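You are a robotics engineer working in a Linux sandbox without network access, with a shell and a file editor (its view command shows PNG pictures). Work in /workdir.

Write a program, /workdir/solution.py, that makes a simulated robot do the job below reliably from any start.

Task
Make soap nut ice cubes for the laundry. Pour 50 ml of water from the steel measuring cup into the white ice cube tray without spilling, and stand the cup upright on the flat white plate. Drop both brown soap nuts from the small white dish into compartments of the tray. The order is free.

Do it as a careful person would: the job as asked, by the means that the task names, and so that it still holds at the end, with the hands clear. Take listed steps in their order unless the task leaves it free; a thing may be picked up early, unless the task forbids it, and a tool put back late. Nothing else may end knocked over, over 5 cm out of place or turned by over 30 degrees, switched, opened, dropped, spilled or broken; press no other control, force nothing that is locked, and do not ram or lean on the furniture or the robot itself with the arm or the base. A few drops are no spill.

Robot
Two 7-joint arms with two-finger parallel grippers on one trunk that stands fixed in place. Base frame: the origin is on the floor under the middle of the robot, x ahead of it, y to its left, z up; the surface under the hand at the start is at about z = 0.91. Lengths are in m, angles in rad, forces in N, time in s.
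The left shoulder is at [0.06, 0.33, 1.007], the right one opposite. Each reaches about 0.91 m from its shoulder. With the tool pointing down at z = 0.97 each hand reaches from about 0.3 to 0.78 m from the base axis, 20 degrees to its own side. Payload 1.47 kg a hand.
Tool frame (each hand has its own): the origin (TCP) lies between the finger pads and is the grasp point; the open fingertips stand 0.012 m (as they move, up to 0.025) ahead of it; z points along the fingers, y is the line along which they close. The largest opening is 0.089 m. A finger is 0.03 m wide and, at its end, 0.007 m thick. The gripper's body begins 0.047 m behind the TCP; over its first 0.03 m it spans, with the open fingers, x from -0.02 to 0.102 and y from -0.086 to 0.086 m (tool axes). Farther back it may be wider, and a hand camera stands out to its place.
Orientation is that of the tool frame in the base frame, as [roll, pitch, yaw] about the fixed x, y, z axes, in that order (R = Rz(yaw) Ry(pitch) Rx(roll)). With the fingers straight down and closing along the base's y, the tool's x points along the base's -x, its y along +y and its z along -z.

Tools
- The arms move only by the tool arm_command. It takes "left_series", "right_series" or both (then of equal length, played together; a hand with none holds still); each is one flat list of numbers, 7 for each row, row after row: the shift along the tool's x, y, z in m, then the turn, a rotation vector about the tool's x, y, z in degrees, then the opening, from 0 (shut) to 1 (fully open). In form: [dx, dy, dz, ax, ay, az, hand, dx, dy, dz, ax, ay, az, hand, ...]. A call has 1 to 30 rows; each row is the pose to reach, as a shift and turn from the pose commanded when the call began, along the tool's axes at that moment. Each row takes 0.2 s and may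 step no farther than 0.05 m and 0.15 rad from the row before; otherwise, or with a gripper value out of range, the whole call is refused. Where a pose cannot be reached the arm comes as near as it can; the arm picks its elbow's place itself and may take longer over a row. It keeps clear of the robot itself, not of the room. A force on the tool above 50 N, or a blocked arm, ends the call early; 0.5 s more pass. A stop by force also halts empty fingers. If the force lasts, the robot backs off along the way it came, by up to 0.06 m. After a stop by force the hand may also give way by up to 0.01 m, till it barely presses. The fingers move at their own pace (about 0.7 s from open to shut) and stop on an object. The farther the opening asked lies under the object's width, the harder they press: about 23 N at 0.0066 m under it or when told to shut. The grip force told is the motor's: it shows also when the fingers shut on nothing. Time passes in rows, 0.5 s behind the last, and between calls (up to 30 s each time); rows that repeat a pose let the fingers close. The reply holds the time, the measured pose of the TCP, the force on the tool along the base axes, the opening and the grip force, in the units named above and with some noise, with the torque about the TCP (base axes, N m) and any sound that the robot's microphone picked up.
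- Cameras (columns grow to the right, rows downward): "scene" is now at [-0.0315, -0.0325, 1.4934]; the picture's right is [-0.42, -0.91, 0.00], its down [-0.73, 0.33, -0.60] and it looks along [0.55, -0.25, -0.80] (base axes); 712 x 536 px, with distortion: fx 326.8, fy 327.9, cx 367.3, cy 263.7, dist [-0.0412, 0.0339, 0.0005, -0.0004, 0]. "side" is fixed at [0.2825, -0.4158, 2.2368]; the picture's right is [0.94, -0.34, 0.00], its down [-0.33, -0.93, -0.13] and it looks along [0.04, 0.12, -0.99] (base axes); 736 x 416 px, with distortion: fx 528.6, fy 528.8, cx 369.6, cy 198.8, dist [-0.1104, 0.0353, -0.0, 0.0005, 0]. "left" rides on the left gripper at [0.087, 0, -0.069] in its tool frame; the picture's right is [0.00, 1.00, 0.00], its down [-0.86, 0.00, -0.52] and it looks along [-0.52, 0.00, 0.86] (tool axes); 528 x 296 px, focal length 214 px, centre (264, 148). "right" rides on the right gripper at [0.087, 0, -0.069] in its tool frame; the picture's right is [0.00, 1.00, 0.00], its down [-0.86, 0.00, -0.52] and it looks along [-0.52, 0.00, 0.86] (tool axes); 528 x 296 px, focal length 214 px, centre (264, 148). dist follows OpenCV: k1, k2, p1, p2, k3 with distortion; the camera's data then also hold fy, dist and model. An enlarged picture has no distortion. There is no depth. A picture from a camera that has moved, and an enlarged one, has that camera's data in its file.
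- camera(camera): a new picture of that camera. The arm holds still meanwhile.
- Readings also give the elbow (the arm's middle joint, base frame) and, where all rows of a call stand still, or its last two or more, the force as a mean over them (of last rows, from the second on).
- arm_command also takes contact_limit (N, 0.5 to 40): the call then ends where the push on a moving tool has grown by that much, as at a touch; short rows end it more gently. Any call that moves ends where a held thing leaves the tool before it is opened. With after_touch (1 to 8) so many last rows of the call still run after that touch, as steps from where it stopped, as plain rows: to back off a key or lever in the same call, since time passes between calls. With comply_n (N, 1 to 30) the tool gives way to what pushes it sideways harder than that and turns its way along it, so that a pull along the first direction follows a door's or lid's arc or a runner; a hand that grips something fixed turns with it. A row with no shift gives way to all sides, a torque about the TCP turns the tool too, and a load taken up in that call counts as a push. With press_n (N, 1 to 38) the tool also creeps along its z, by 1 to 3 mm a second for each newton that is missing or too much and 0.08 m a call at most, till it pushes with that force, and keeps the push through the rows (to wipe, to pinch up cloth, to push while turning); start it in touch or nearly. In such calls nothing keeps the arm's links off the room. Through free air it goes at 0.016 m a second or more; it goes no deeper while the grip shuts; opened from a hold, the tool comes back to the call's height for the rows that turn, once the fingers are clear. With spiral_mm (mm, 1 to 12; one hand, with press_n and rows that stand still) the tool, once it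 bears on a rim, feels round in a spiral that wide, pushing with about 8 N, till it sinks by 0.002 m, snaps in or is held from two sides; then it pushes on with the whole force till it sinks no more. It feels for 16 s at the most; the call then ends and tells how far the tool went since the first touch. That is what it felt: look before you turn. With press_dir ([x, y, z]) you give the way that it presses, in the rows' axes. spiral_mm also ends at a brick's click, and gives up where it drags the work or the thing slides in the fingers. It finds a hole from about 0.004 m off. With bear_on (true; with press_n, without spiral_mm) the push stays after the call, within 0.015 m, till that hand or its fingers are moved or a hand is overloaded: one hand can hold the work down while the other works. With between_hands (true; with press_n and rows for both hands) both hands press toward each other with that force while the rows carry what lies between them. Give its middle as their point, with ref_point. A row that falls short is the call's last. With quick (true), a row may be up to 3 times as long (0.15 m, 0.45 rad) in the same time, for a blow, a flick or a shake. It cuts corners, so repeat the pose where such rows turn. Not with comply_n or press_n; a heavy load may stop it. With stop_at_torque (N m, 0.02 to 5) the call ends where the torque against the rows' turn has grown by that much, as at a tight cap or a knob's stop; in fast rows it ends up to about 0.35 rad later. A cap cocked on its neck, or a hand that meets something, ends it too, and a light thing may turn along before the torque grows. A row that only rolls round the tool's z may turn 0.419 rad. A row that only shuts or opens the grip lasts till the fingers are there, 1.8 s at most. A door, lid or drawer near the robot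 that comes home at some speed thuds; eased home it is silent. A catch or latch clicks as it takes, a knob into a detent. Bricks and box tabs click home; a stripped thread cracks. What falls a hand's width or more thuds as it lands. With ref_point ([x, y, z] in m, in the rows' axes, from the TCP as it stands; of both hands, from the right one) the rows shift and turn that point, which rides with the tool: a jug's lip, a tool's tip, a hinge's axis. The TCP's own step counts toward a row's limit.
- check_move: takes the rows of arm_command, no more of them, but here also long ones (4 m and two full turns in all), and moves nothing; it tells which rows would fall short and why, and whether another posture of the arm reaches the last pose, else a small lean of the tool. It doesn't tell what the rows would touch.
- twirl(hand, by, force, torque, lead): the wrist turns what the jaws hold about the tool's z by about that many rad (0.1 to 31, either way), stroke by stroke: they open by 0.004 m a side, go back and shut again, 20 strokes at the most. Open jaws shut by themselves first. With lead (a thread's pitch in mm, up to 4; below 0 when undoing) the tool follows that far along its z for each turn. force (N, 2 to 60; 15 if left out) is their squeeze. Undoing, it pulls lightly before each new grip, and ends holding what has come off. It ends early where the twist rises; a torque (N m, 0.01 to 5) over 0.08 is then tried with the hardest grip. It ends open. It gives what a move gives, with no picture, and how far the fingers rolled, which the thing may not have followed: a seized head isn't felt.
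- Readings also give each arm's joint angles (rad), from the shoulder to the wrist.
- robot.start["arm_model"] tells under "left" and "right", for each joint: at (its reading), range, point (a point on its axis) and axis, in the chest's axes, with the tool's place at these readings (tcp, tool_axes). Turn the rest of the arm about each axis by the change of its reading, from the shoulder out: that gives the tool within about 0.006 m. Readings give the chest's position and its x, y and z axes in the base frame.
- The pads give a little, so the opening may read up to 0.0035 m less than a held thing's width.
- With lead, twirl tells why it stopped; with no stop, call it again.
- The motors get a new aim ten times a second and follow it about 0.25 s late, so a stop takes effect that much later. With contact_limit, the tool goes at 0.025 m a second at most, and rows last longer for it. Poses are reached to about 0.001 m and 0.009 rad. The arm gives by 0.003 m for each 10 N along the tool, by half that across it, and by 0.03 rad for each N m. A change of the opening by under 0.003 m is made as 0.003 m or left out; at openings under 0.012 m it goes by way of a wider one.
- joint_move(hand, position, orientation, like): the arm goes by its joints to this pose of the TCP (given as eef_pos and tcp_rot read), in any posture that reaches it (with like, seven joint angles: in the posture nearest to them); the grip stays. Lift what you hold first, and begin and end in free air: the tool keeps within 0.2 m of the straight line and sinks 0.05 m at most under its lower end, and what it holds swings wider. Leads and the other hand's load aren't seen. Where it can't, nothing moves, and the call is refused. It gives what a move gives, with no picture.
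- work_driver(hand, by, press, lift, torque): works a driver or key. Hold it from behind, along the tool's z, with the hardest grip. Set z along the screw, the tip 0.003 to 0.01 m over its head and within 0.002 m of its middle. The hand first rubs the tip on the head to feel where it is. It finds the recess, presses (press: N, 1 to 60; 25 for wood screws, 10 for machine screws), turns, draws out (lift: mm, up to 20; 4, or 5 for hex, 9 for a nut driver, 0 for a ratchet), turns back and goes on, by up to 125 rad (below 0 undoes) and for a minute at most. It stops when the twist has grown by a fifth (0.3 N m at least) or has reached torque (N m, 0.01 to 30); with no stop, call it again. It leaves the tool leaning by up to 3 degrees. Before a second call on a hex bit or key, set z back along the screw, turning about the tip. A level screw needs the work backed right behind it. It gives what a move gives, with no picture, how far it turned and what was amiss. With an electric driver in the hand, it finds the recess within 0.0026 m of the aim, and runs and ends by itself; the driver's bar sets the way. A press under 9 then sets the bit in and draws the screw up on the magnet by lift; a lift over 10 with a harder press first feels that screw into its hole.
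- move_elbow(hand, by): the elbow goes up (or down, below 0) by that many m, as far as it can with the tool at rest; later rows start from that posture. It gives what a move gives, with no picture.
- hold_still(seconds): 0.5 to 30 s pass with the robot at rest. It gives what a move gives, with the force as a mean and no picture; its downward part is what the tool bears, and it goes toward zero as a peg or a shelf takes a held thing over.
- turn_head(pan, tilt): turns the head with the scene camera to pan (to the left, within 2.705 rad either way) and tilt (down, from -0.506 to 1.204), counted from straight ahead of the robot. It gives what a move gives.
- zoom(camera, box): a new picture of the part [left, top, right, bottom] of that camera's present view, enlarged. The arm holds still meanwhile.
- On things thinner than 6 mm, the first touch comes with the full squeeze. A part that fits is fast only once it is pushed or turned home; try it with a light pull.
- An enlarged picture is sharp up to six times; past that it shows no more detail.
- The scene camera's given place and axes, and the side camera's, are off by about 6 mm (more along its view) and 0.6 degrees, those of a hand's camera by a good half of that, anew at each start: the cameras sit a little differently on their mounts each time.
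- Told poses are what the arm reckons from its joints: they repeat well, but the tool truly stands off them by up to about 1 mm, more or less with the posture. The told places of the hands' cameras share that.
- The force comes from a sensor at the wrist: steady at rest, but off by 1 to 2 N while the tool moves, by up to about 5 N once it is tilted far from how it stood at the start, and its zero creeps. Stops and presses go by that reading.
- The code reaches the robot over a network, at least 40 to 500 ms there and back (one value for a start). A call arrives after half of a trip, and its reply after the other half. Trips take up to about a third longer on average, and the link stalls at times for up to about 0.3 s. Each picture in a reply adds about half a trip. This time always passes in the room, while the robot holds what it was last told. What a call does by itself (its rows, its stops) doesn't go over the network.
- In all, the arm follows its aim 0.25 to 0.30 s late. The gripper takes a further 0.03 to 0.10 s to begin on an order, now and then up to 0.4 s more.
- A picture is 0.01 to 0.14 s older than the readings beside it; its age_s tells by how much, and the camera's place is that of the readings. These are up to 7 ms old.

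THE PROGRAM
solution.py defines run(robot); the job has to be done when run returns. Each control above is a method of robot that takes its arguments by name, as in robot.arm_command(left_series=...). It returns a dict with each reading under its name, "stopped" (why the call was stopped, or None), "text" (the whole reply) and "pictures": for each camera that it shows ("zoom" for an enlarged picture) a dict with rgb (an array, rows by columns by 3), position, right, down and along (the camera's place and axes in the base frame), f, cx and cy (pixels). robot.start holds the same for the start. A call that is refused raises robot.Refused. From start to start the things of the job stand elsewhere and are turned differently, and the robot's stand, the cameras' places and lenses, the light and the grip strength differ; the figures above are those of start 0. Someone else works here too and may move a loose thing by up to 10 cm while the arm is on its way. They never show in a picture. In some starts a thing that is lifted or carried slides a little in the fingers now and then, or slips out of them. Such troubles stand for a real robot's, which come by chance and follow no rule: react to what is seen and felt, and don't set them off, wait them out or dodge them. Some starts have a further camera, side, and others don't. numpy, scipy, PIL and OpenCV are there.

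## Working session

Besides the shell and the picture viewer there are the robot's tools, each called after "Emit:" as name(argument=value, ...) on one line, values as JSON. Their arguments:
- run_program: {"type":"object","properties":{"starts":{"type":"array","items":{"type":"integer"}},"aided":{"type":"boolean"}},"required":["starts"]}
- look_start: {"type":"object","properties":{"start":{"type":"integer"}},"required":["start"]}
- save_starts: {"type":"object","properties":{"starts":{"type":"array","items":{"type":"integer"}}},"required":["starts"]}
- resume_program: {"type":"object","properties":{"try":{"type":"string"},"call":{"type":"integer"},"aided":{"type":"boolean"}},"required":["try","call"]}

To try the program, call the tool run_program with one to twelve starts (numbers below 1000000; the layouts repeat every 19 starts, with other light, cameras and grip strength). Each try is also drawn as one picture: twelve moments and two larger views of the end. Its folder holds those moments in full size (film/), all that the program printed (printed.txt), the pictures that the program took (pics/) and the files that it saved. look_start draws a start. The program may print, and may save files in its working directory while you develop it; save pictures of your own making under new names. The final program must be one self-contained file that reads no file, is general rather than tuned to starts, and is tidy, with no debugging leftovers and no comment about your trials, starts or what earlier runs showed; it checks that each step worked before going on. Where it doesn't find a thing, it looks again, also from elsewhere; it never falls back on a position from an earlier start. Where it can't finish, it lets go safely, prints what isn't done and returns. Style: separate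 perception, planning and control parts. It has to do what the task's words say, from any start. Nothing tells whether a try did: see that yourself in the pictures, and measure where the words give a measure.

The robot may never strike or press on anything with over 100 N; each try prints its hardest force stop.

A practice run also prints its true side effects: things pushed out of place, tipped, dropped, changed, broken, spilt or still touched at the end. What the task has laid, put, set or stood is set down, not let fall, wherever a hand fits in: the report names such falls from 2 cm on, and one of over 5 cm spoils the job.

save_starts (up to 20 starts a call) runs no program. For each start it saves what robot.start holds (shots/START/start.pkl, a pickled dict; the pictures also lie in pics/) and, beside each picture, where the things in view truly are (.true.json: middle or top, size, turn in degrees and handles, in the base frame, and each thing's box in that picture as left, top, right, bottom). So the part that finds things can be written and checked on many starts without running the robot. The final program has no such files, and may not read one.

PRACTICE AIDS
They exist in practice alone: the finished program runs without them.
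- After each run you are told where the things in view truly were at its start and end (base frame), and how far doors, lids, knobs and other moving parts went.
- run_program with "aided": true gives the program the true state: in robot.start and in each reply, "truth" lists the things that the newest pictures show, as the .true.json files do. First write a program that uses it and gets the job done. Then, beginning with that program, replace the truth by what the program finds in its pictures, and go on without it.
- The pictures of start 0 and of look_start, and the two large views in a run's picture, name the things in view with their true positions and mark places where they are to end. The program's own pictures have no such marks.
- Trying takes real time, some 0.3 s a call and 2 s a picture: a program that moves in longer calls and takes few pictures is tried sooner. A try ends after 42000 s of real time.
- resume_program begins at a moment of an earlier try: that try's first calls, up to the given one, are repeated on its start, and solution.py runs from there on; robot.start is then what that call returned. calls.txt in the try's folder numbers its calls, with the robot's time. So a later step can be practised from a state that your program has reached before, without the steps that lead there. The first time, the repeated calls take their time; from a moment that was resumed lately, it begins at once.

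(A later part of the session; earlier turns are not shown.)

Emit:
run_program(starts=[1070,1071,1072,1073,1074,1075,1076,1078,1079,1080,1081,1082])

```text
start 1070: the program ran to its end; ended at 144 s after 85 calls; force stops 0; side effects: none; picture: runs/032_start1070/film.png
truly, at the start (base frame, m): measuring cup middle [0.437, -0.528, 0.936], turned -7.0 degrees; ice cube tray middle [0.371, -0.211, 0.926], turned -89.0 degrees; side plate middle [0.655, -0.285, 0.92], turned -90.0 degrees; soap nut middle [0.575, -0.112, 0.923], turned -115.0 degrees; soap nut middle [0.618, -0.125, 0.924], turned 156.0 degrees; whipping disc middle [0.597, 0.007, 0.942], turned to -0.0 degrees (shut 0.0, open 360.0); soap nut dish middle [0.586, -0.104, 0.925], turned -89.0 degrees; kitchen scale tare button middle [0.6, -0.529, 0.929], slid to -0.0 (shut 0.0, open 0.002); blender foot middle [0.674, 0.007, 0.941], turned -90.0 degrees; kitchen scale middle [0.69, -0.48, 0.919], turned -94.0 degrees
truly, at the end (base frame, m): measuring cup middle [0.619, -0.268, 0.942], turned 156.0 degrees; ice cube tray middle [0.371, -0.211, 0.926], turned -89.0 degrees; side plate middle [0.655, -0.285, 0.92], turned -90.0 degrees; soap nut middle [0.394, -0.137, 0.922], turned 29.0 degrees; soap nut middle [0.358, -0.143, 0.923], turned 4.0 degrees; measuring jug middle [0.845, -0.26, 0.982], turned 110.0 degrees; soap nut dish middle [0.586, -0.104, 0.925], turned -89.0 degrees; kitchen scale middle [0.69, -0.48, 0.919], turned -94.0 degrees; blender cord middle [0.873, -0.119, 0.926]; kitchen scale tare button middle [0.6, -0.529, 0.929], slid to -0.0 (shut 0.0, open 0.002); blender foot middle [0.674, 0.007, 0.941], turned -90.0 degrees; whipping disc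 middle [0.597, 0.007, 0.942], turned to -0.0 degrees (shut 0.0, open 360.0); kettle lid middle [0.925, -0.456, 1.125], turned to -0.0 degrees (shut 0.0, open 82.0); kitchen roll middle [0.995, -0.27, 1.025], turned -90.0 degrees; kettle switch middle [0.852, -0.538, 0.948], turned to 0.0 degrees (shut 0.0, open 14.0); kettle middle [0.934, -0.483, 1.024], turned -70.0 degrees
truly, parts that move: whipping disc turns from 0 (shut) to 360 (open) degrees: -0 at the start, -0 to -0 on the way, -0 at the end; kitchen scale tare button slides from 0 (shut) to 2 (open) mm: -0 at the start, -0 to -0 on the way, -0 at the end; blender high speed button slides from 0 (shut) to 3 (open) mm: -0 at the start, -0 to -0 on the way, -0 at the end; blender low speed button slides from 0 (shut) to 3 (open) mm: -0 at the start, -0 to -0 on the way, -0 at the end; kettle switch turns from 0 (shut) to 14 (open) degrees: 0 at the start, 0 to 0 on the way, 0 at the end; kettle lid turns from 0 (shut) to 82 (open) degrees: -0 at the start, -0 to -0 on the way, -0 at the end
Soap nuts in the tray: 2. Water poured: about 51 ml.

start 1071: the program ran to its end; ended at 158 s after 91 calls; force stops 0; side effects: none; picture: runs/032_start1071/film.png
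truly, at the start (base frame, m): measuring cup middle [0.396, -0.573, 0.936], turned 81.0 degrees; ice cube tray middle [0.311, -0.206, 0.926], turned -92.0 degrees; side plate middle [0.605, -0.335, 0.92], turned -90.0 degrees; soap nut middle [0.524, -0.161, 0.923], turned -107.0 degrees; soap nut middle [0.567, -0.175, 0.924], turned 157.0 degrees; whipping disc middle [0.547, -0.043, 0.942], turned to -0.0 degrees (shut 0.0, open 360.0); soap nut dish middle [0.536, -0.154, 0.925], turned -89.0 degrees; kitchen scale tare button middle [0.55, -0.579, 0.929], slid to -0.0 (shut 0.0, open 0.002); blender foot middle [0.624, -0.043, 0.941], turned -90.0 degrees; kitchen scale middle [0.64, -0.53, 0.919], turned -94.0 degrees; glass bowl middle [0.685, 0.2, 0.97], turned -90.0 degrees; white board middle [0.685, 0.2, 0.914], turned -88.0 degrees
truly, at the end (base frame, m): measuring cup middle [0.564, -0.331, 0.942], turned 178.0 degrees; ice cube tray middle [0.311, -0.206, 0.926], turned -92.0 degrees; side plate middle [0.605, -0.335, 0.92], turned -90.0 degrees; soap nut middle [0.328, -0.138, 0.922], turned -77.0 degrees; soap nut middle [0.328, -0.274, 0.923], turned -123.0 degrees; measuring jug middle [0.795, -0.31, 0.982], turned 110.0 degrees; kitchen scale middle [0.64, -0.53, 0.919], turned -94.0 degrees; soap nut dish middle [0.536, -0.154, 0.925], turned -89.0 degrees; kitchen scale tare button middle [0.55, -0.579, 0.929], slid to -0.0 (shut 0.0, open 0.002); blender cord middle [0.823, -0.169, 0.926]; kettle lid middle [0.875, -0.506, 1.125], turned to -0.0 degrees (shut 0.0, open 82.0); blender foot middle [0.624, -0.043, 0.941], turned -90.0 degrees; kettle switch middle [0.802, -0.588, 0.948], turned to 0.0 degrees (shut 0.0, open 14.0); whipping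 disc middle [0.547, -0.043, 0.942], turned to -0.0 degrees (shut 0.0, open 360.0); kettle middle [0.884, -0.533, 1.024], turned -70.0 degrees; kettle base middle [0.874, -0.503, 0.921], turned -70.0 degrees
truly, parts that move: whipping disc turns from 0 (shut) to 360 (open) degrees: -0 at the start, -0 to -0 on the way, -0 at the end; kitchen scale tare button slides from 0 (shut) to 2 (open) mm: -0 at the start, -0 to -0 on the way, -0 at the end; blender high speed button slides from 0 (shut) to 3 (open) mm: -0 at the start, -0 to -0 on the way, -0 at the end; blender low speed button slides from 0 (shut) to 3 (open) mm: -0 at the start, -0 to -0 on the way, -0 at the end; kettle switch turns from 0 (shut) to 14 (open) degrees: 0 at the start, 0 to 0 on the way, 0 at the end; kettle lid turns from 0 (shut) to 82 (open) degrees: -0 at the start, -0 to -0 on the way, -0 at the end
Soap nuts in the tray: 2. Water poured: about 52 ml.

start 1072: the program ran to its end; ended at 151 s after 94 calls; force stops 0; side effects: none; picture: runs/032_start1072/film.png
truly, at the start (base frame, m): measuring cup middle [0.353, -0.511, 0.936], turned -41.0 degrees; ice cube tray middle [0.4, -0.25, 0.926], turned -90.0 degrees; side plate middle [0.605, -0.335, 0.92], turned -90.0 degrees; soap nut middle [0.525, -0.162, 0.923], turned -115.0 degrees; soap nut middle [0.568, -0.175, 0.924], turned 156.0 degrees; whipping disc middle [0.547, -0.043, 0.942], turned to -0.0 degrees (shut 0.0, open 360.0); soap nut dish middle [0.536, -0.154, 0.925], turned -89.0 degrees; blender foot middle [0.624, -0.043, 0.941], turned -90.0 degrees; kitchen scale tare button middle [0.55, -0.579, 0.929], slid to -0.0 (shut 0.0, open 0.002); kitchen scale middle [0.64, -0.53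, 0.919], turned -94.0 degrees
truly, at the end (base frame, m): measuring cup middle [0.562, -0.335, 0.942], turned -179.0 degrees; ice cube tray middle [0.4, -0.25, 0.926], turned -90.0 degrees; side plate middle [0.605, -0.335, 0.92], turned -90.0 degrees; soap nut middle [0.421, -0.179, 0.922], turned -157.0 degrees; soap nut middle [0.384, -0.184, 0.92], turned 163.0 degrees; measuring jug middle [0.795, -0.31, 0.982], turned 110.0 degrees; kitchen scale middle [0.64, -0.53, 0.919], turned -94.0 degrees; soap nut dish middle [0.536, -0.154, 0.925], turned -89.0 degrees; kitchen scale tare button middle [0.55, -0.579, 0.929], slid to -0.0 (shut 0.0, open 0.002); blender cord middle [0.823, -0.169, 0.926]; kettle lid middle [0.876, -0.506, 1.125], turned to -0.0 degrees (shut 0.0, open 82.0); kettle switch middle [0.802, -0.588, 0.948], turned to 0.0 degrees (shut 0.0, open 14.0); blender foot middle [0.624, -0.043, 0.941], turned -90.0 degrees; kettle middle [0.885, -0.533, 1.024], turned -70.0 degrees; whipping disc middle [0.547, -0.043, 0.942], turned to -0.0 degrees (shut 0.0, open 360.0); kettle base middle [0.874, -0.503, 0.921], turned -70.0 degrees
truly, parts that move: whipping disc turns from 0 (shut) to 360 (open) degrees: -0 at the start, -0 to -0 on the way, -0 at the end; kitchen scale tare button slides from 0 (shut) to 2 (open) mm: -0 at the start, -0 to -0 on the way, -0 at the end; kettle switch turns from 0 (shut) to 14 (open) degrees: 0 at the start, 0 to 0 on the way, 0 at the end; kettle lid turns from 0 (shut) to 82 (open) degrees: -0 at the start, -0 to -0 on the way, -0 at the end
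Soap nuts in the tray: 2. Water poured: about 53 ml.

start 1073: the program ran to its end; ended at 141 s after 83 calls; force stops 0; side effects: none; picture: runs/032_start1073/film.png
truly, at the start (base frame, m): measuring cup middle [0.342, -0.263, 0.936], turned -148.0 degrees; ice cube tray middle [0.375, 0.001, 0.926], turned 99.0 degrees; side plate middle [0.605, -0.235, 0.92], turned -90.0 degrees; soap nut middle [0.523, -0.058, 0.923], turned -99.0 degrees; soap nut middle [0.568, -0.075, 0.924], turned 156.0 degrees; whipping disc middle [0.547, 0.057, 0.942], turned to -0.0 degrees (shut 0.0, open 360.0); soap nut dish middle [0.536, -0.054, 0.925], turned -89.0 degrees; blender foot middle [0.624, 0.057, 0.941], turned -90.0 degrees; kitchen scale tare button middle [0.55, -0.479, 0.929], slid to -0.0 (shut 0.0, open 0.002)
truly, at the end (base frame, m): measuring cup middle [0.564, -0.241, 0.942], turned -171.0 degrees; ice cube tray middle [0.375, 0.001, 0.926], turned 99.0 degrees; side plate middle [0.605, -0.235, 0.92], turned -90.0 degrees; soap nut middle [0.398, -0.069, 0.922], turned -40.0 degrees; soap nut middle [0.357, -0.071, 0.922], turned -38.0 degrees; measuring jug middle [0.795, -0.21, 0.982], turned 110.0 degrees; soap nut dish middle [0.536, -0.054, 0.925], turned -89.0 degrees; kitchen scale middle [0.64, -0.43, 0.919], turned -94.0 degrees; blender cord middle [0.823, -0.069, 0.926]; kitchen scale tare button middle [0.55, -0.479, 0.929], slid to -0.0 (shut 0.0, open 0.002); blender foot middle [0.624, 0.057, 0.941], turned -90.0 degrees; whipping disc middle [0.547, 0.057, 0.942], turned to -0.0 degrees (shut 0.0, open 360.0); kettle lid middle [0.875, -0.406, 1.125], turned to -0.0 degrees (shut 0.0, open 82.0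); kitchen roll middle [0.945, -0.22, 1.025], turned -90.0 degrees; kettle switch middle [0.802, -0.488, 0.948], turned to 0.0 degrees (shut 0.0, open 14.0); kettle middle [0.884, -0.433, 1.024], turned -70.0 degrees
truly, parts that move: whipping disc turns from 0 (shut) to 360 (open) degrees: -0 at the start, -0 to -0 on the way, -0 at the end; kitchen scale tare button slides from 0 (shut) to 2 (open) mm: -0 at the start, -0 to -0 on the way, -0 at the end; blender high speed button slides from 0 (shut) to 3 (open) mm: -0 at the start, -0 to -0 on the way, -0 at the end; blender low speed button slides from 0 (shut) to 3 (open) mm: -0 at the start, -0 to -0 on the way, -0 at the end; jar cupboard door turns from 0 (shut) to 108 (open) degrees: 0 at the start, 0 to 0 on the way, 0 at the end; kettle switch turns from 0 (shut) to 14 (open) degrees: 0 at the start, 0 to 0 on the way, 0 at the end; kettle lid turns from 0 (shut) to 82 (open) degrees: -0 at the start, -0 to -0 on the way, -0 at the end
Soap nuts in the tray: 2. Water poured: about 52 ml.

start 1074: the program ran to its end; ended at 150 s after 99 calls; force stops 0; side effects: none; picture: runs/032_start1074/film.png
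truly, at the start (base frame, m): measuring cup middle [0.39, -0.589, 0.936], turned 142.0 degrees; ice cube tray middle [0.374, -0.208, 0.926], turned 97.0 degrees; side plate middle [0.655, -0.335, 0.92], turned -90.0 degrees; soap nut middle [0.575, -0.162, 0.923], turned -115.0 degrees; soap nut middle [0.618, -0.175, 0.924], turned 156.0 degrees; whipping disc middle [0.597, -0.043, 0.942], turned to -0.0 degrees (shut 0.0, open 360.0); soap nut dish middle [0.586, -0.154, 0.925], turned -89.0 degrees; blender foot middle [0.674, -0.043, 0.941], turned -90.0 degrees
truly, at the end (base frame, m): measuring cup middle [0.615, -0.342, 0.942], turned -172.0 degrees; ice cube tray middle [0.374, -0.208, 0.926], turned 97.0 degrees; side plate middle [0.655, -0.335, 0.92], turned -90.0 degrees; soap nut middle [0.391, -0.141, 0.922], turned 107.0 degrees; soap nut middle [0.398, -0.281, 0.921], turned 14.0 degrees; measuring jug middle [0.845, -0.31, 0.982], turned 110.0 degrees; soap nut dish middle [0.586, -0.154, 0.925], turned -89.0 degrees; kitchen scale middle [0.69, -0.53, 0.919], turned -94.0 degrees; blender cord middle [0.873, -0.169, 0.926]; kitchen scale tare button middle [0.6, -0.579, 0.929], slid to -0.0 (shut 0.0, open 0.002); blender foot middle [0.674, -0.043, 0.941], turned -90.0 degrees; whipping disc middle [0.597, -0.043, 0.942], turned to -0.0 degrees (shut 0.0, open 360.0); kettle lid middle [0.925, -0.506, 1.125], turned to -0.0 degrees (shut 0.0, open 82.0); kitchen roll middle [0.995, -0.32, 1.025], turned -90.0 degrees; kettle switch middle [0.852, -0.588, 0.948], turned to 0.0 degrees (shut 0.0, open 14.0); kettle middle [0.934, -0.533, 1.024], turned -70.0 degrees
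truly, parts that move: whipping disc turns from 0 (shut) to 360 (open) degrees: -0 at the start, -0 to -0 on the way, -0 at the end; kitchen scale tare button slides from 0 (shut) to 2 (open) mm: -0 at the start, -0 to -0 on the way, -0 at the end; blender high speed button slides from 0 (shut) to 3 (open) mm: -0 at the start, -0 to -0 on the way, -0 at the end; blender low speed button slides from 0 (shut) to 3 (open) mm: -0 at the start, -0 to -0 on the way, -0 at the end; kettle switch turns from 0 (shut) to 14 (open) degrees: 0 at the start, 0 to 0 on the way, 0 at the end; kettle lid turns from 0 (shut) to 82 (open) degrees: -0 at the start, -0 to -0 on the way, -0 at the end
Soap nuts in the tray: 2. Water poured: about 51 ml.

start 1075: the program ran to its end; ended at 124 s after 77 calls; force stops 0; side effects: none; picture: runs/032_start1075/film.png
truly, at the start (base frame, m): measuring cup middle [0.303, -0.449, 0.936], turned 171.0 degrees; ice cube tray middle [0.299, -0.233, 0.926], turned -93.0 degrees; side plate middle [0.555, -0.335, 0.92], turned -90.0 degrees; soap nut middle [0.475, -0.162, 0.923], turned -115.0 degrees; soap nut middle [0.517, -0.175, 0.924], turned 156.0 degrees; whipping disc middle [0.497, -0.043, 0.942], turned to -0.0 degrees (shut 0.0, open 360.0); soap nut dish middle [0.486, -0.154, 0.925], turned -89.0 degrees; blender foot middle [0.574, -0.043, 0.941], turned -90.0 degrees; glass bowl middle [0.635, 0.2, 0.97], turned -90.0 degrees
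truly, at the end (base frame, m): measuring cup middle [0.519, -0.31, 0.942], turned 147.0 degrees; ice cube tray middle [0.299, -0.233, 0.926], turned -93.0 degrees; side plate middle [0.555, -0.335, 0.92], turned -90.0 degrees; soap nut middle [0.315, -0.159, 0.922], turned 73.0 degrees; soap nut middle [0.274, -0.159, 0.921], turned -82.0 degrees; measuring jug middle [0.745, -0.31, 0.982], turned 110.0 degrees; kitchen scale middle [0.59, -0.53, 0.919], turned -94.0 degrees; soap nut dish middle [0.486, -0.154, 0.925], turned -89.0 degrees; kitchen scale tare button middle [0.5, -0.579, 0.929], slid to -0.0 (shut 0.0, open 0.002); blender cord middle [0.773, -0.169, 0.926]; kettle lid middle [0.825, -0.506, 1.125], turned to -0.0 degrees (shut 0.0, open 82.0); blender foot middle [0.574, -0.043, 0.941], turned -90.0 degrees; kettle switch middle [0.752, -0.588, 0.948], turned to 0.0 degrees (shut 0.0, open 14.0); whipping disc middle [0.497, -0.043, 0.942], turned to -0.0 degrees (shut 0.0, open 360.0); kettle middle [0.834, -0.533, 1.024], turned -70.0 degrees; kettle base middle [0.824, -0.503, 0.921], turned -70.0 degrees
truly, parts that move: whipping disc turns from 0 (shut) to 360 (open) degrees: -0 at the start, -0 to -0 on the way, -0 at the end; kitchen scale tare button slides from 0 (shut) to 2 (open) mm: -0 at the start, -0 to -0 on the way, -0 at the end; blender high speed button slides from 0 (shut) to 3 (open) mm: -0 at the start, -0 to -0 on the way, -0 at the end; blender low speed button slides from 0 (shut) to 3 (open) mm: -0 at the start, -0 to -0 on the way, -0 at the end; kettle switch turns from 0 (shut) to 14 (open) degrees: 0 at the start, 0 to 0 on the way, 0 at the end; kettle lid turns from 0 (shut) to 82 (open) degrees: -0 at the start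, -0 to -0 on the way, -0 at the end
Soap nuts in the tray: 2. Water poured: about 52 ml.

start 1076: the program ran to its end; ended at 142 s after 103 calls; force stops 0; side effects: none; picture: runs/032_start1076/film.png
truly, at the start (base frame, m): measuring cup middle [0.322, -0.444, 0.936], turned -107.0 degrees; ice cube tray middle [0.4, -0.15, 0.926], turned -90.0 degrees; side plate middle [0.605, -0.235, 0.92], turned -90.0 degrees; soap nut middle [0.525, -0.062, 0.923], turned -115.0 degrees; soap nut middle [0.568, -0.075, 0.924], turned 156.0 degrees; whipping disc middle [0.547, 0.057, 0.942], turned to -0.0 degrees (shut 0.0, open 360.0); soap nut dish middle [0.536, -0.054, 0.925], turned -89.0 degrees; kitchen scale tare button middle [0.55, -0.479, 0.929], slid to -0.0 (shut 0.0, open 0.002); blender foot middle [0.624, 0.057, 0.941], turned -90.0 degrees; kitchen scale middle [0.64, -0.43, 0.919], turned -94.0 degrees
truly, at the end (base frame, m): measuring cup middle [0.568, -0.246, 0.942], turned -165.0 degrees; ice cube tray middle [0.4, -0.15, 0.926], turned -90.0 degrees; side plate middle [0.605, -0.235, 0.92], turned -90.0 degrees; soap nut middle [0.413, -0.078, 0.922], turned -147.0 degrees; soap nut middle [0.389, -0.077, 0.922], turned 148.0 degrees; measuring jug middle [0.795, -0.21, 0.982], turned 110.0 degrees; soap nut dish middle [0.536, -0.054, 0.925], turned -89.0 degrees; kitchen scale middle [0.64, -0.43, 0.919], turned -94.0 degrees; kitchen scale tare button middle [0.55, -0.479, 0.929], slid to -0.0 (shut 0.0, open 0.002); blender cord middle [0.823, -0.069, 0.926]; blender foot middle [0.624, 0.057, 0.941], turned -90.0 degrees; whipping disc middle [0.547, 0.057, 0.942], turned to -0.0 degrees (shut 0.0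, open 360.0); kettle lid middle [0.876, -0.406, 1.125], turned to -0.0 degrees (shut 0.0, open 82.0); kitchen roll middle [0.945, -0.22, 1.025], turned -90.0 degrees; kettle switch middle [0.802, -0.488, 0.948], turned to 0.0 degrees (shut 0.0, open 14.0); kettle middle [0.885, -0.433, 1.024], turned -70.0 degrees
truly, parts that move: whipping disc turns from 0 (shut) to 360 (open) degrees: -0 at the start, -0 to -0 on the way, -0 at the end; kitchen scale tare button slides from 0 (shut) to 2 (open) mm: -0 at the start, -0 to -0 on the way, -0 at the end; blender high speed button slides from 0 (shut) to 3 (open) mm: -0 at the start, -0 to -0 on the way, -0 at the end; blender low speed button slides from 0 (shut) to 3 (open) mm: -0 at the start, -0 to -0 on the way, -0 at the end; kettle switch turns from 0 (shut) to 14 (open) degrees: 0 at the start, 0 to 0 on the way, 0 at the end; kettle lid turns from 0 (shut) to 82 (open) degrees: -0 at the start, -0 to -0 on the way, -0 at the end
Soap nuts in the tray: 2. Water poured: about 51 ml.

start 1078: the program ran to its end; ended at 113 s after 79 calls; force stops 0; side effects: none; picture: runs/032_start1078/film.png
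truly, at the start (base frame, m): measuring cup middle [0.326, -0.551, 0.936], turned 171.0 degrees; ice cube tray middle [0.33, -0.246, 0.926], turned -105.0 degrees; side plate middle [0.555, -0.335, 0.92], turned -90.0 degrees; soap nut middle [0.471, -0.155, 0.923], turned -94.0 degrees; soap nut middle [0.518, -0.176, 0.924], turned 157.0 degrees; whipping disc middle [0.497, -0.043, 0.942], turned to -0.0 degrees (shut 0.0, open 360.0); kitchen scale tare button middle [0.5, -0.579, 0.929], slid to -0.0 (shut 0.0, open 0.002); soap nut dish middle [0.486, -0.154, 0.925], turned -89.0 degrees; kitchen scale middle [0.59, -0.53, 0.919], turned -94.0 degrees; blender foot middle [0.574, -0.043, 0.941], turned -90.0 degrees
truly, at the end (base frame, m): measuring cup middle [0.515, -0.323, 0.942], turned 165.0 degrees; ice cube tray middle [0.33, -0.246, 0.926], turned -105.0 degrees; side plate middle [0.555, -0.335, 0.92], turned -90.0 degrees; soap nut middle [0.369, -0.191, 0.923], turned 3.0 degrees; soap nut middle [0.34, -0.17, 0.922], turned 107.0 degrees; measuring jug middle [0.745, -0.31, 0.982], turned 110.0 degrees; kitchen scale middle [0.59, -0.53, 0.919], turned -94.0 degrees; soap nut dish middle [0.486, -0.154, 0.925], turned -89.0 degrees; kitchen scale tare button middle [0.5, -0.579, 0.929], slid to -0.0 (shut 0.0, open 0.002); blender cord middle [0.773, -0.169, 0.926]; kettle lid middle [0.825, -0.506, 1.125], turned to -0.0 degrees (shut 0.0, open 82.0); kettle switch middle [0.752, -0.588, 0.948], turned to 0.0 degrees (shut 0.0, open 14.0); blender foot middle [0.574, -0.043, 0.941], turned -90.0 degrees; kettle middle [0.834, -0.533, 1.024], turned -70.0 degrees; whipping disc middle [0.497, -0.043, 0.942], turned to -0.0 degrees (shut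 0.0, open 360.0); kettle base middle [0.824, -0.503, 0.921], turned -70.0 degrees
truly, parts that move: whipping disc turns from 0 (shut) to 360 (open) degrees: -0 at the start, -0 to -0 on the way, -0 at the end; kitchen scale tare button slides from 0 (shut) to 2 (open) mm: -0 at the start, -0 to -0 on the way, -0 at the end; blender high speed button slides from 0 (shut) to 3 (open) mm: -0 at the start, -0 to -0 on the way, -0 at the end; blender low speed button slides from 0 (shut) to 3 (open) mm: -0 at the start, -0 to -0 on the way, -0 at the end; kettle switch turns from 0 (shut) to 14 (open) degrees: 0 at the start, 0 to 0 on the way, 0 at the end; kettle lid turns from 0 (shut) to 82 (open) degrees: -0 at the start, -0 to -0 on the way, -0 at the end
Soap nuts in the tray: 2. Water poured: about 50 ml.

start 1079: the program ran to its end; ended at 122 s after 85 calls; force stops 0; side effects: none; picture: runs/032_start1079/film.png
truly, at the start (base frame, m): measuring cup middle [0.42, -0.437, 0.936], turned -129.0 degrees; ice cube tray middle [0.45, -0.2, 0.926], turned -90.0 degrees; side plate middle [0.655, -0.285, 0.92], turned -90.0 degrees; soap nut middle [0.575, -0.112, 0.923], turned -115.0 degrees; soap nut middle [0.618, -0.125, 0.924], turned 156.0 degrees; whipping disc middle [0.597, 0.007, 0.942], turned to -0.0 degrees (shut 0.0, open 360.0); soap nut dish middle [0.586, -0.104, 0.925], turned -89.0 degrees; blender foot middle [0.674, 0.007, 0.941], turned -90.0 degrees; kitchen scale tare button middle [0.6, -0.529, 0.929], slid to -0.0 (shut 0.0, open 0.002)
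truly, at the end (base frame, m): measuring cup middle [0.614, -0.284, 0.942], turned 179.0 degrees; ice cube tray middle [0.45, -0.2, 0.926], turned -90.0 degrees; side plate middle [0.655, -0.285, 0.92], turned -90.0 degrees; soap nut middle [0.465, -0.129, 0.922], turned 60.0 degrees; soap nut middle [0.439, -0.136, 0.923], turned -34.0 degrees; measuring jug middle [0.845, -0.26, 0.982], turned 110.0 degrees; soap nut dish middle [0.586, -0.104, 0.925], turned -89.0 degrees; kitchen scale middle [0.69, -0.48, 0.919], turned -94.0 degrees; kettle lid middle [0.926, -0.456, 1.125], turned to -0.0 degrees (shut 0.0, open 82.0); kitchen scale tare button middle [0.6, -0.529, 0.929], slid to -0.0 (shut 0.0, open 0.002); blender cord middle [0.873, -0.119, 0.926]; kitchen roll middle [0.995, -0.27, 1.025], turned -90.0 degrees; blender foot middle [0.674, 0.007, 0.941], turned -90.0 degrees; whipping disc middle [0.597, 0.007, 0.942], turned to -0.0 degrees (shut 0.0, open 360.0); kettle middle [0.935, -0.483, 1.024], turned -70.0 degrees; kettle switch middle [0.852, -0.538, 0.948], turned to 0.0 degrees (shut 0.0, open 14.0)
truly, parts that move: whipping disc turns from 0 (shut) to 360 (open) degrees: -0 at the start, -0 to -0 on the way, -0 at the end; kitchen scale tare button slides from 0 (shut) to 2 (open) mm: -0 at the start, -0 to -0 on the way, -0 at the end; blender high speed button slides from 0 (shut) to 3 (open) mm: -0 at the start, -0 to -0 on the way, -0 at the end; blender low speed button slides from 0 (shut) to 3 (open) mm: -0 at the start, -0 to -0 on the way, -0 at the end; kettle switch turns from 0 (shut) to 14 (open) degrees: 0 at the start, 0 to 0 on the way, 0 at the end; kettle lid turns from 0 (shut) to 82 (open) degrees: -0 at the start, -0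 to -0 on the way, -0 at the end
Soap nuts in the tray: 2. Water poured: about 50 ml.
Not done: pouring 50 ml and standing the cup on the plate (the hand can't get to where it is needed).

start 1080: the program ran to its end; ended at 160 s after 98 calls; force stops 0; side effects: none; picture: runs/032_start1080/film.png
truly, at the start (base frame, m): measuring cup middle [0.398, -0.55, 0.936], turned 172.0 degrees; ice cube tray middle [0.363, -0.232, 0.926], turned -82.0 degrees; side plate middle [0.605, -0.285, 0.92], turned -90.0 degrees; soap nut middle [0.525, -0.112, 0.923], turned -115.0 degrees; soap nut middle [0.568, -0.125, 0.924], turned 156.0 degrees; whipping disc middle [0.547, 0.007, 0.942], turned to -0.0 degrees (shut 0.0, open 360.0); soap nut dish middle [0.536, -0.104, 0.925], turned -89.0 degrees; blender foot middle [0.624, 0.007, 0.941], turned -90.0 degrees
truly, at the end (base frame, m): measuring cup middle [0.562, -0.292, 0.942], turned -172.0 degrees; ice cube tray middle [0.363, -0.232, 0.926], turned -82.0 degrees; side plate middle [0.605, -0.285, 0.92], turned -90.0 degrees; soap nut middle [0.368, -0.155, 0.922], turned -152.0 degrees; soap nut middle [0.325, -0.17, 0.922], turned -31.0 degrees; measuring jug middle [0.795, -0.26, 0.982], turned 110.0 degrees; soap nut dish middle [0.536, -0.104, 0.925], turned -89.0 degrees; kitchen scale middle [0.64, -0.48, 0.919], turned -94.0 degrees; blender cord middle [0.823, -0.119, 0.926]; kitchen scale tare button middle [0.55, -0.529, 0.929], slid to -0.0 (shut 0.0, open 0.002); blender foot middle [0.624, 0.007, 0.941], turned -90.0 degrees; whipping disc middle [0.547, 0.007, 0.942], turned to -0.0 degrees (shut 0.0, open 360.0); kettle lid middle [0.875, -0.456, 1.125],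 turned to -0.0 degrees (shut 0.0, open 82.0); kitchen roll middle [0.945, -0.27, 1.025], turned -90.0 degrees; kettle switch middle [0.802, -0.538, 0.948], turned to 0.0 degrees (shut 0.0, open 14.0); kettle middle [0.884, -0.483, 1.024], turned -70.0 degrees
truly, parts that move: whipping disc turns from 0 (shut) to 360 (open) degrees: -0 at the start, -0 to -0 on the way, -0 at the end; kitchen scale tare button slides from 0 (shut) to 2 (open) mm: -0 at the start, -0 to -0 on the way, -0 at the end; blender high speed button slides from 0 (shut) to 3 (open) mm: -0 at the start, -0 to -0 on the way, -0 at the end; blender low speed button slides from 0 (shut) to 3 (open) mm: -0 at the start, -0 to -0 on the way, -0 at the end; kettle switch turns from 0 (shut) to 14 (open) degrees: 0 at the start, 0 to 0 on the way, 0 at the end; kettle lid turns from 0 (shut) to 82 (open) degrees: -0 at the start, -0 to -0 on the way, -0 at the end
Soap nuts in the tray: 2. Water poured: about 52 ml.

start 1081: the program ran to its end; ended at 143 s after 92 calls; force stops 0; side effects: none; picture: runs/032_start1081/film.png
truly, at the start (base frame, m): measuring cup middle [0.41, -0.508, 0.936], turned -38.0 degrees; ice cube tray middle [0.348, -0.263, 0.926], turned 96.0 degrees; side plate middle [0.605, -0.285, 0.92], turned -90.0 degrees; soap nut middle [0.524, -0.111, 0.923], turned -107.0 degrees; soap nut middle [0.567, -0.125, 0.924], turned 157.0 degrees; whipping disc middle [0.547, 0.007, 0.942], turned to -0.0 degrees (shut 0.0, open 360.0); soap nut dish middle [0.536, -0.104, 0.925], turned -89.0 degrees; blender foot middle [0.624, 0.007, 0.941], turned -90.0 degrees
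truly, at the end (base frame, m): measuring cup middle [0.563, -0.29, 0.942], turned -173.0 degrees; ice cube tray middle [0.348, -0.263, 0.926], turned 96.0 degrees; side plate middle [0.605, -0.285, 0.92], turned -90.0 degrees; soap nut middle [0.355, -0.191, 0.922], turned -43.0 degrees; soap nut middle [0.319, -0.191, 0.923], turned -114.0 degrees; measuring jug middle [0.795, -0.26, 0.982], turned 110.0 degrees; soap nut dish middle [0.536, -0.104, 0.925], turned -89.0 degrees; kitchen scale middle [0.64, -0.48, 0.919], turned -94.0 degrees; blender cord middle [0.823, -0.119, 0.926]; kitchen scale tare button middle [0.55, -0.529, 0.929], slid to -0.0 (shut 0.0, open 0.002); blender foot middle [0.624, 0.007, 0.941], turned -90.0 degrees; whipping disc middle [0.547, 0.007, 0.942], turned to -0.0 degrees (shut 0.0, open 360.0); kettle lid middle [0.875, -0.456, 1.125], turned to -0.0 degrees (shut 0.0, open 82.0); kitchen roll middle [0.945, -0.27, 1.025], turned -90.0 degrees; kettle switch middle [0.802, -0.538, 0.948], turned to 0.0 degrees (shut 0.0, open 14.0); kettle middle [0.884, -0.483, 1.024], turned -70.0 degrees
truly, parts that move: whipping disc turns from 0 (shut) to 360 (open) degrees: -0 at the start, -0 to -0 on the way, -0 at the end; kitchen scale tare button slides from 0 (shut) to 2 (open) mm: -0 at the start, -0 to -0 on the way, -0 at the end; blender high speed button slides from 0 (shut) to 3 (open) mm: -0 at the start, -0 to -0 on the way, -0 at the end; blender low speed button slides from 0 (shut) to 3 (open) mm: -0 at the start, -0 to -0 on the way, -0 at the end; kettle switch turns from 0 (shut) to 14 (open) degrees: 0 at the start, 0 to 0 on the way, 0 at the end; kettle lid turns from 0 (shut) to 82 (open) degrees: -0 at the start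, -0 to -0 on the way, -0 at the end
Soap nuts in the tray: 2. Water poured: about 50 ml.

start 1082: the program ran to its end; ended at 138 s after 82 calls; force stops 0; side effects: none; picture: runs/032_start1082/film.png
truly, at the start (base frame, m): measuring cup middle [0.41, -0.393, 0.936], turned 93.0 degrees; ice cube tray middle [0.341, -0.11, 0.926], turned -99.0 degrees; side plate middle [0.605, -0.235, 0.92], turned -90.0 degrees; soap nut middle [0.525, -0.062, 0.923], turned -115.0 degrees; soap nut middle [0.568, -0.075, 0.924], turned 156.0 degrees; whipping disc middle [0.547, 0.057, 0.942], turned to -0.0 degrees (shut 0.0, open 360.0); soap nut dish middle [0.536, -0.054, 0.925], turned -89.0 degrees; blender foot middle [0.624, 0.057, 0.941], turned -90.0 degrees; kitchen scale tare button middle [0.55, -0.479, 0.929], slid to -0.0 (shut 0.0, open 0.002)
truly, at the end (base frame, m): measuring cup middle [0.567, -0.218, 0.942], turned 156.0 degrees; ice cube tray middle [0.341, -0.11, 0.926], turned -99.0 degrees; side plate middle [0.605, -0.235, 0.92], turned -90.0 degrees; soap nut middle [0.375, -0.041, 0.922], turned 149.0 degrees; soap nut middle [0.329, -0.03, 0.923], turned -141.0 degrees; measuring jug middle [0.795, -0.21, 0.982], turned 110.0 degrees; kitchen scale middle [0.64, -0.43, 0.919], turned -94.0 degrees; soap nut dish middle [0.536, -0.054, 0.925], turned -89.0 degrees; kitchen scale tare button middle [0.55, -0.479, 0.929], slid to -0.0 (shut 0.0, open 0.002); blender cord middle [0.823, -0.069, 0.926]; kettle lid middle [0.875, -0.406, 1.125], turned to -0.0 degrees (shut 0.0, open 82.0); blender foot middle [0.624, 0.057, 0.941], turned -90.0 degrees; kettle switch middle [0.802, -0.488, 0.948], turned to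 0.0 degrees (shut 0.0, open 14.0); whipping disc middle [0.547, 0.057, 0.942], turned to -0.0 degrees (shut 0.0, open 360.0); kettle middle [0.884, -0.433, 1.024], turned -70.0 degrees; kettle base middle [0.874, -0.403, 0.921], turned -70.0 degrees
truly, parts that move: whipping disc turns from 0 (shut) to 360 (open) degrees: -0 at the start, -0 to -0 on the way, -0 at the end; kitchen scale tare button slides from 0 (shut) to 2 (open) mm: -0 at the start, -0 to -0 on the way, -0 at the end; blender high speed button slides from 0 (shut) to 3 (open) mm: -0 at the start, -0 to -0 on the way, -0 at the end; blender low speed button slides from 0 (shut) to 3 (open) mm: -0 at the start, -0 to -0 on the way, -0 at the end; kettle switch turns from 0 (shut) to 14 (open) degrees: 0 at the start, 0 to 0 on the way, 0 at the end; kettle lid turns from 0 (shut) to 82 (open) degrees: -0 at the start, -0 to -0 on the way, -0 at the end
Soap nuts in the tray: 2. Water poured: about 52 ml.
```

View /workdir/runs/032_start1079/film.png

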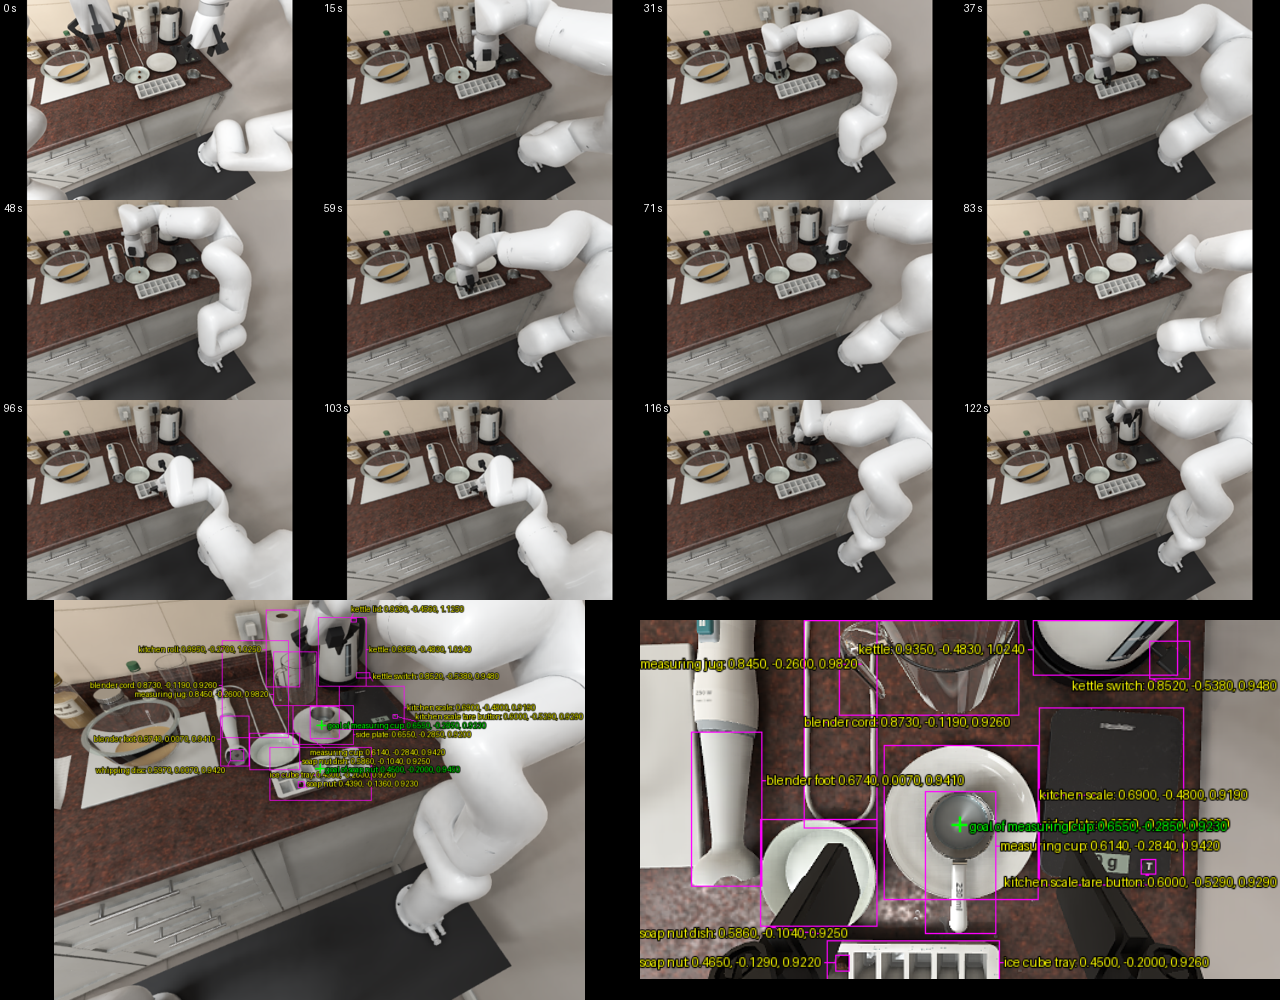

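```bash
cd /workdir && cat runs/032_start1079/printed.txt; tail -20 runs/032_start1079/calls.txt | cut -c1-220; ls runs/032_start1079 runs/032_start1079/pics | tail -50
```

```text
Soap nuts in the tray: 2. Water poured: about 50 ml.
Not done: pouring 50 ml and standing the cup on the plate (the hand can't get to where it is needed).
66 94.0 s arm_command
67 94.0 s camera
68 94.7 s zoom
69 95.9 s arm_command
70 98.3 s arm_command
71 100.3 s arm_command
72 100.4 s zoom
73 102.8 s arm_command
74 106.5 s arm_command
75 106.7 s camera
76 106.8 s zoom
77 109.5 s arm_command
78 110.7 s arm_command
79 112.7 s arm_command
80 114.4 s arm_command
81 116.0 s arm_command
82 117.7 s arm_command
83 119.4 s arm_command
84 120.4 s arm_command
85 122.1 s arm_command
006_right.json
006_right.png
008_right.json
008_right.png
011_right.json
011_right.png
013_right.json
013_right.png
016_right.json
016_right.png
018_right.json
018_right.png
027_right.json
027_right.png
034_right.json
034_right.png
036_right.json
036_right.png
039_right.json
039_right.png
046_right.json
046_right.png
053_right.json
053_right.png
058_right.json
058_right.png
061_right.json
061_right.png
062_zoom.json
062_zoom.png
064_right.json
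064_right.png
065_zoom.json
065_zoom.png
070_right.json
070_right.png
076_zoom.json
076_zoom.png
079_zoom.json
079_zoom.png
081_right.json
081_right.png
082_zoom.json
082_zoom.png
087_zoom.json
087_zoom.png
091_right.json
091_right.png
092_zoom.json
092_zoom.png
```

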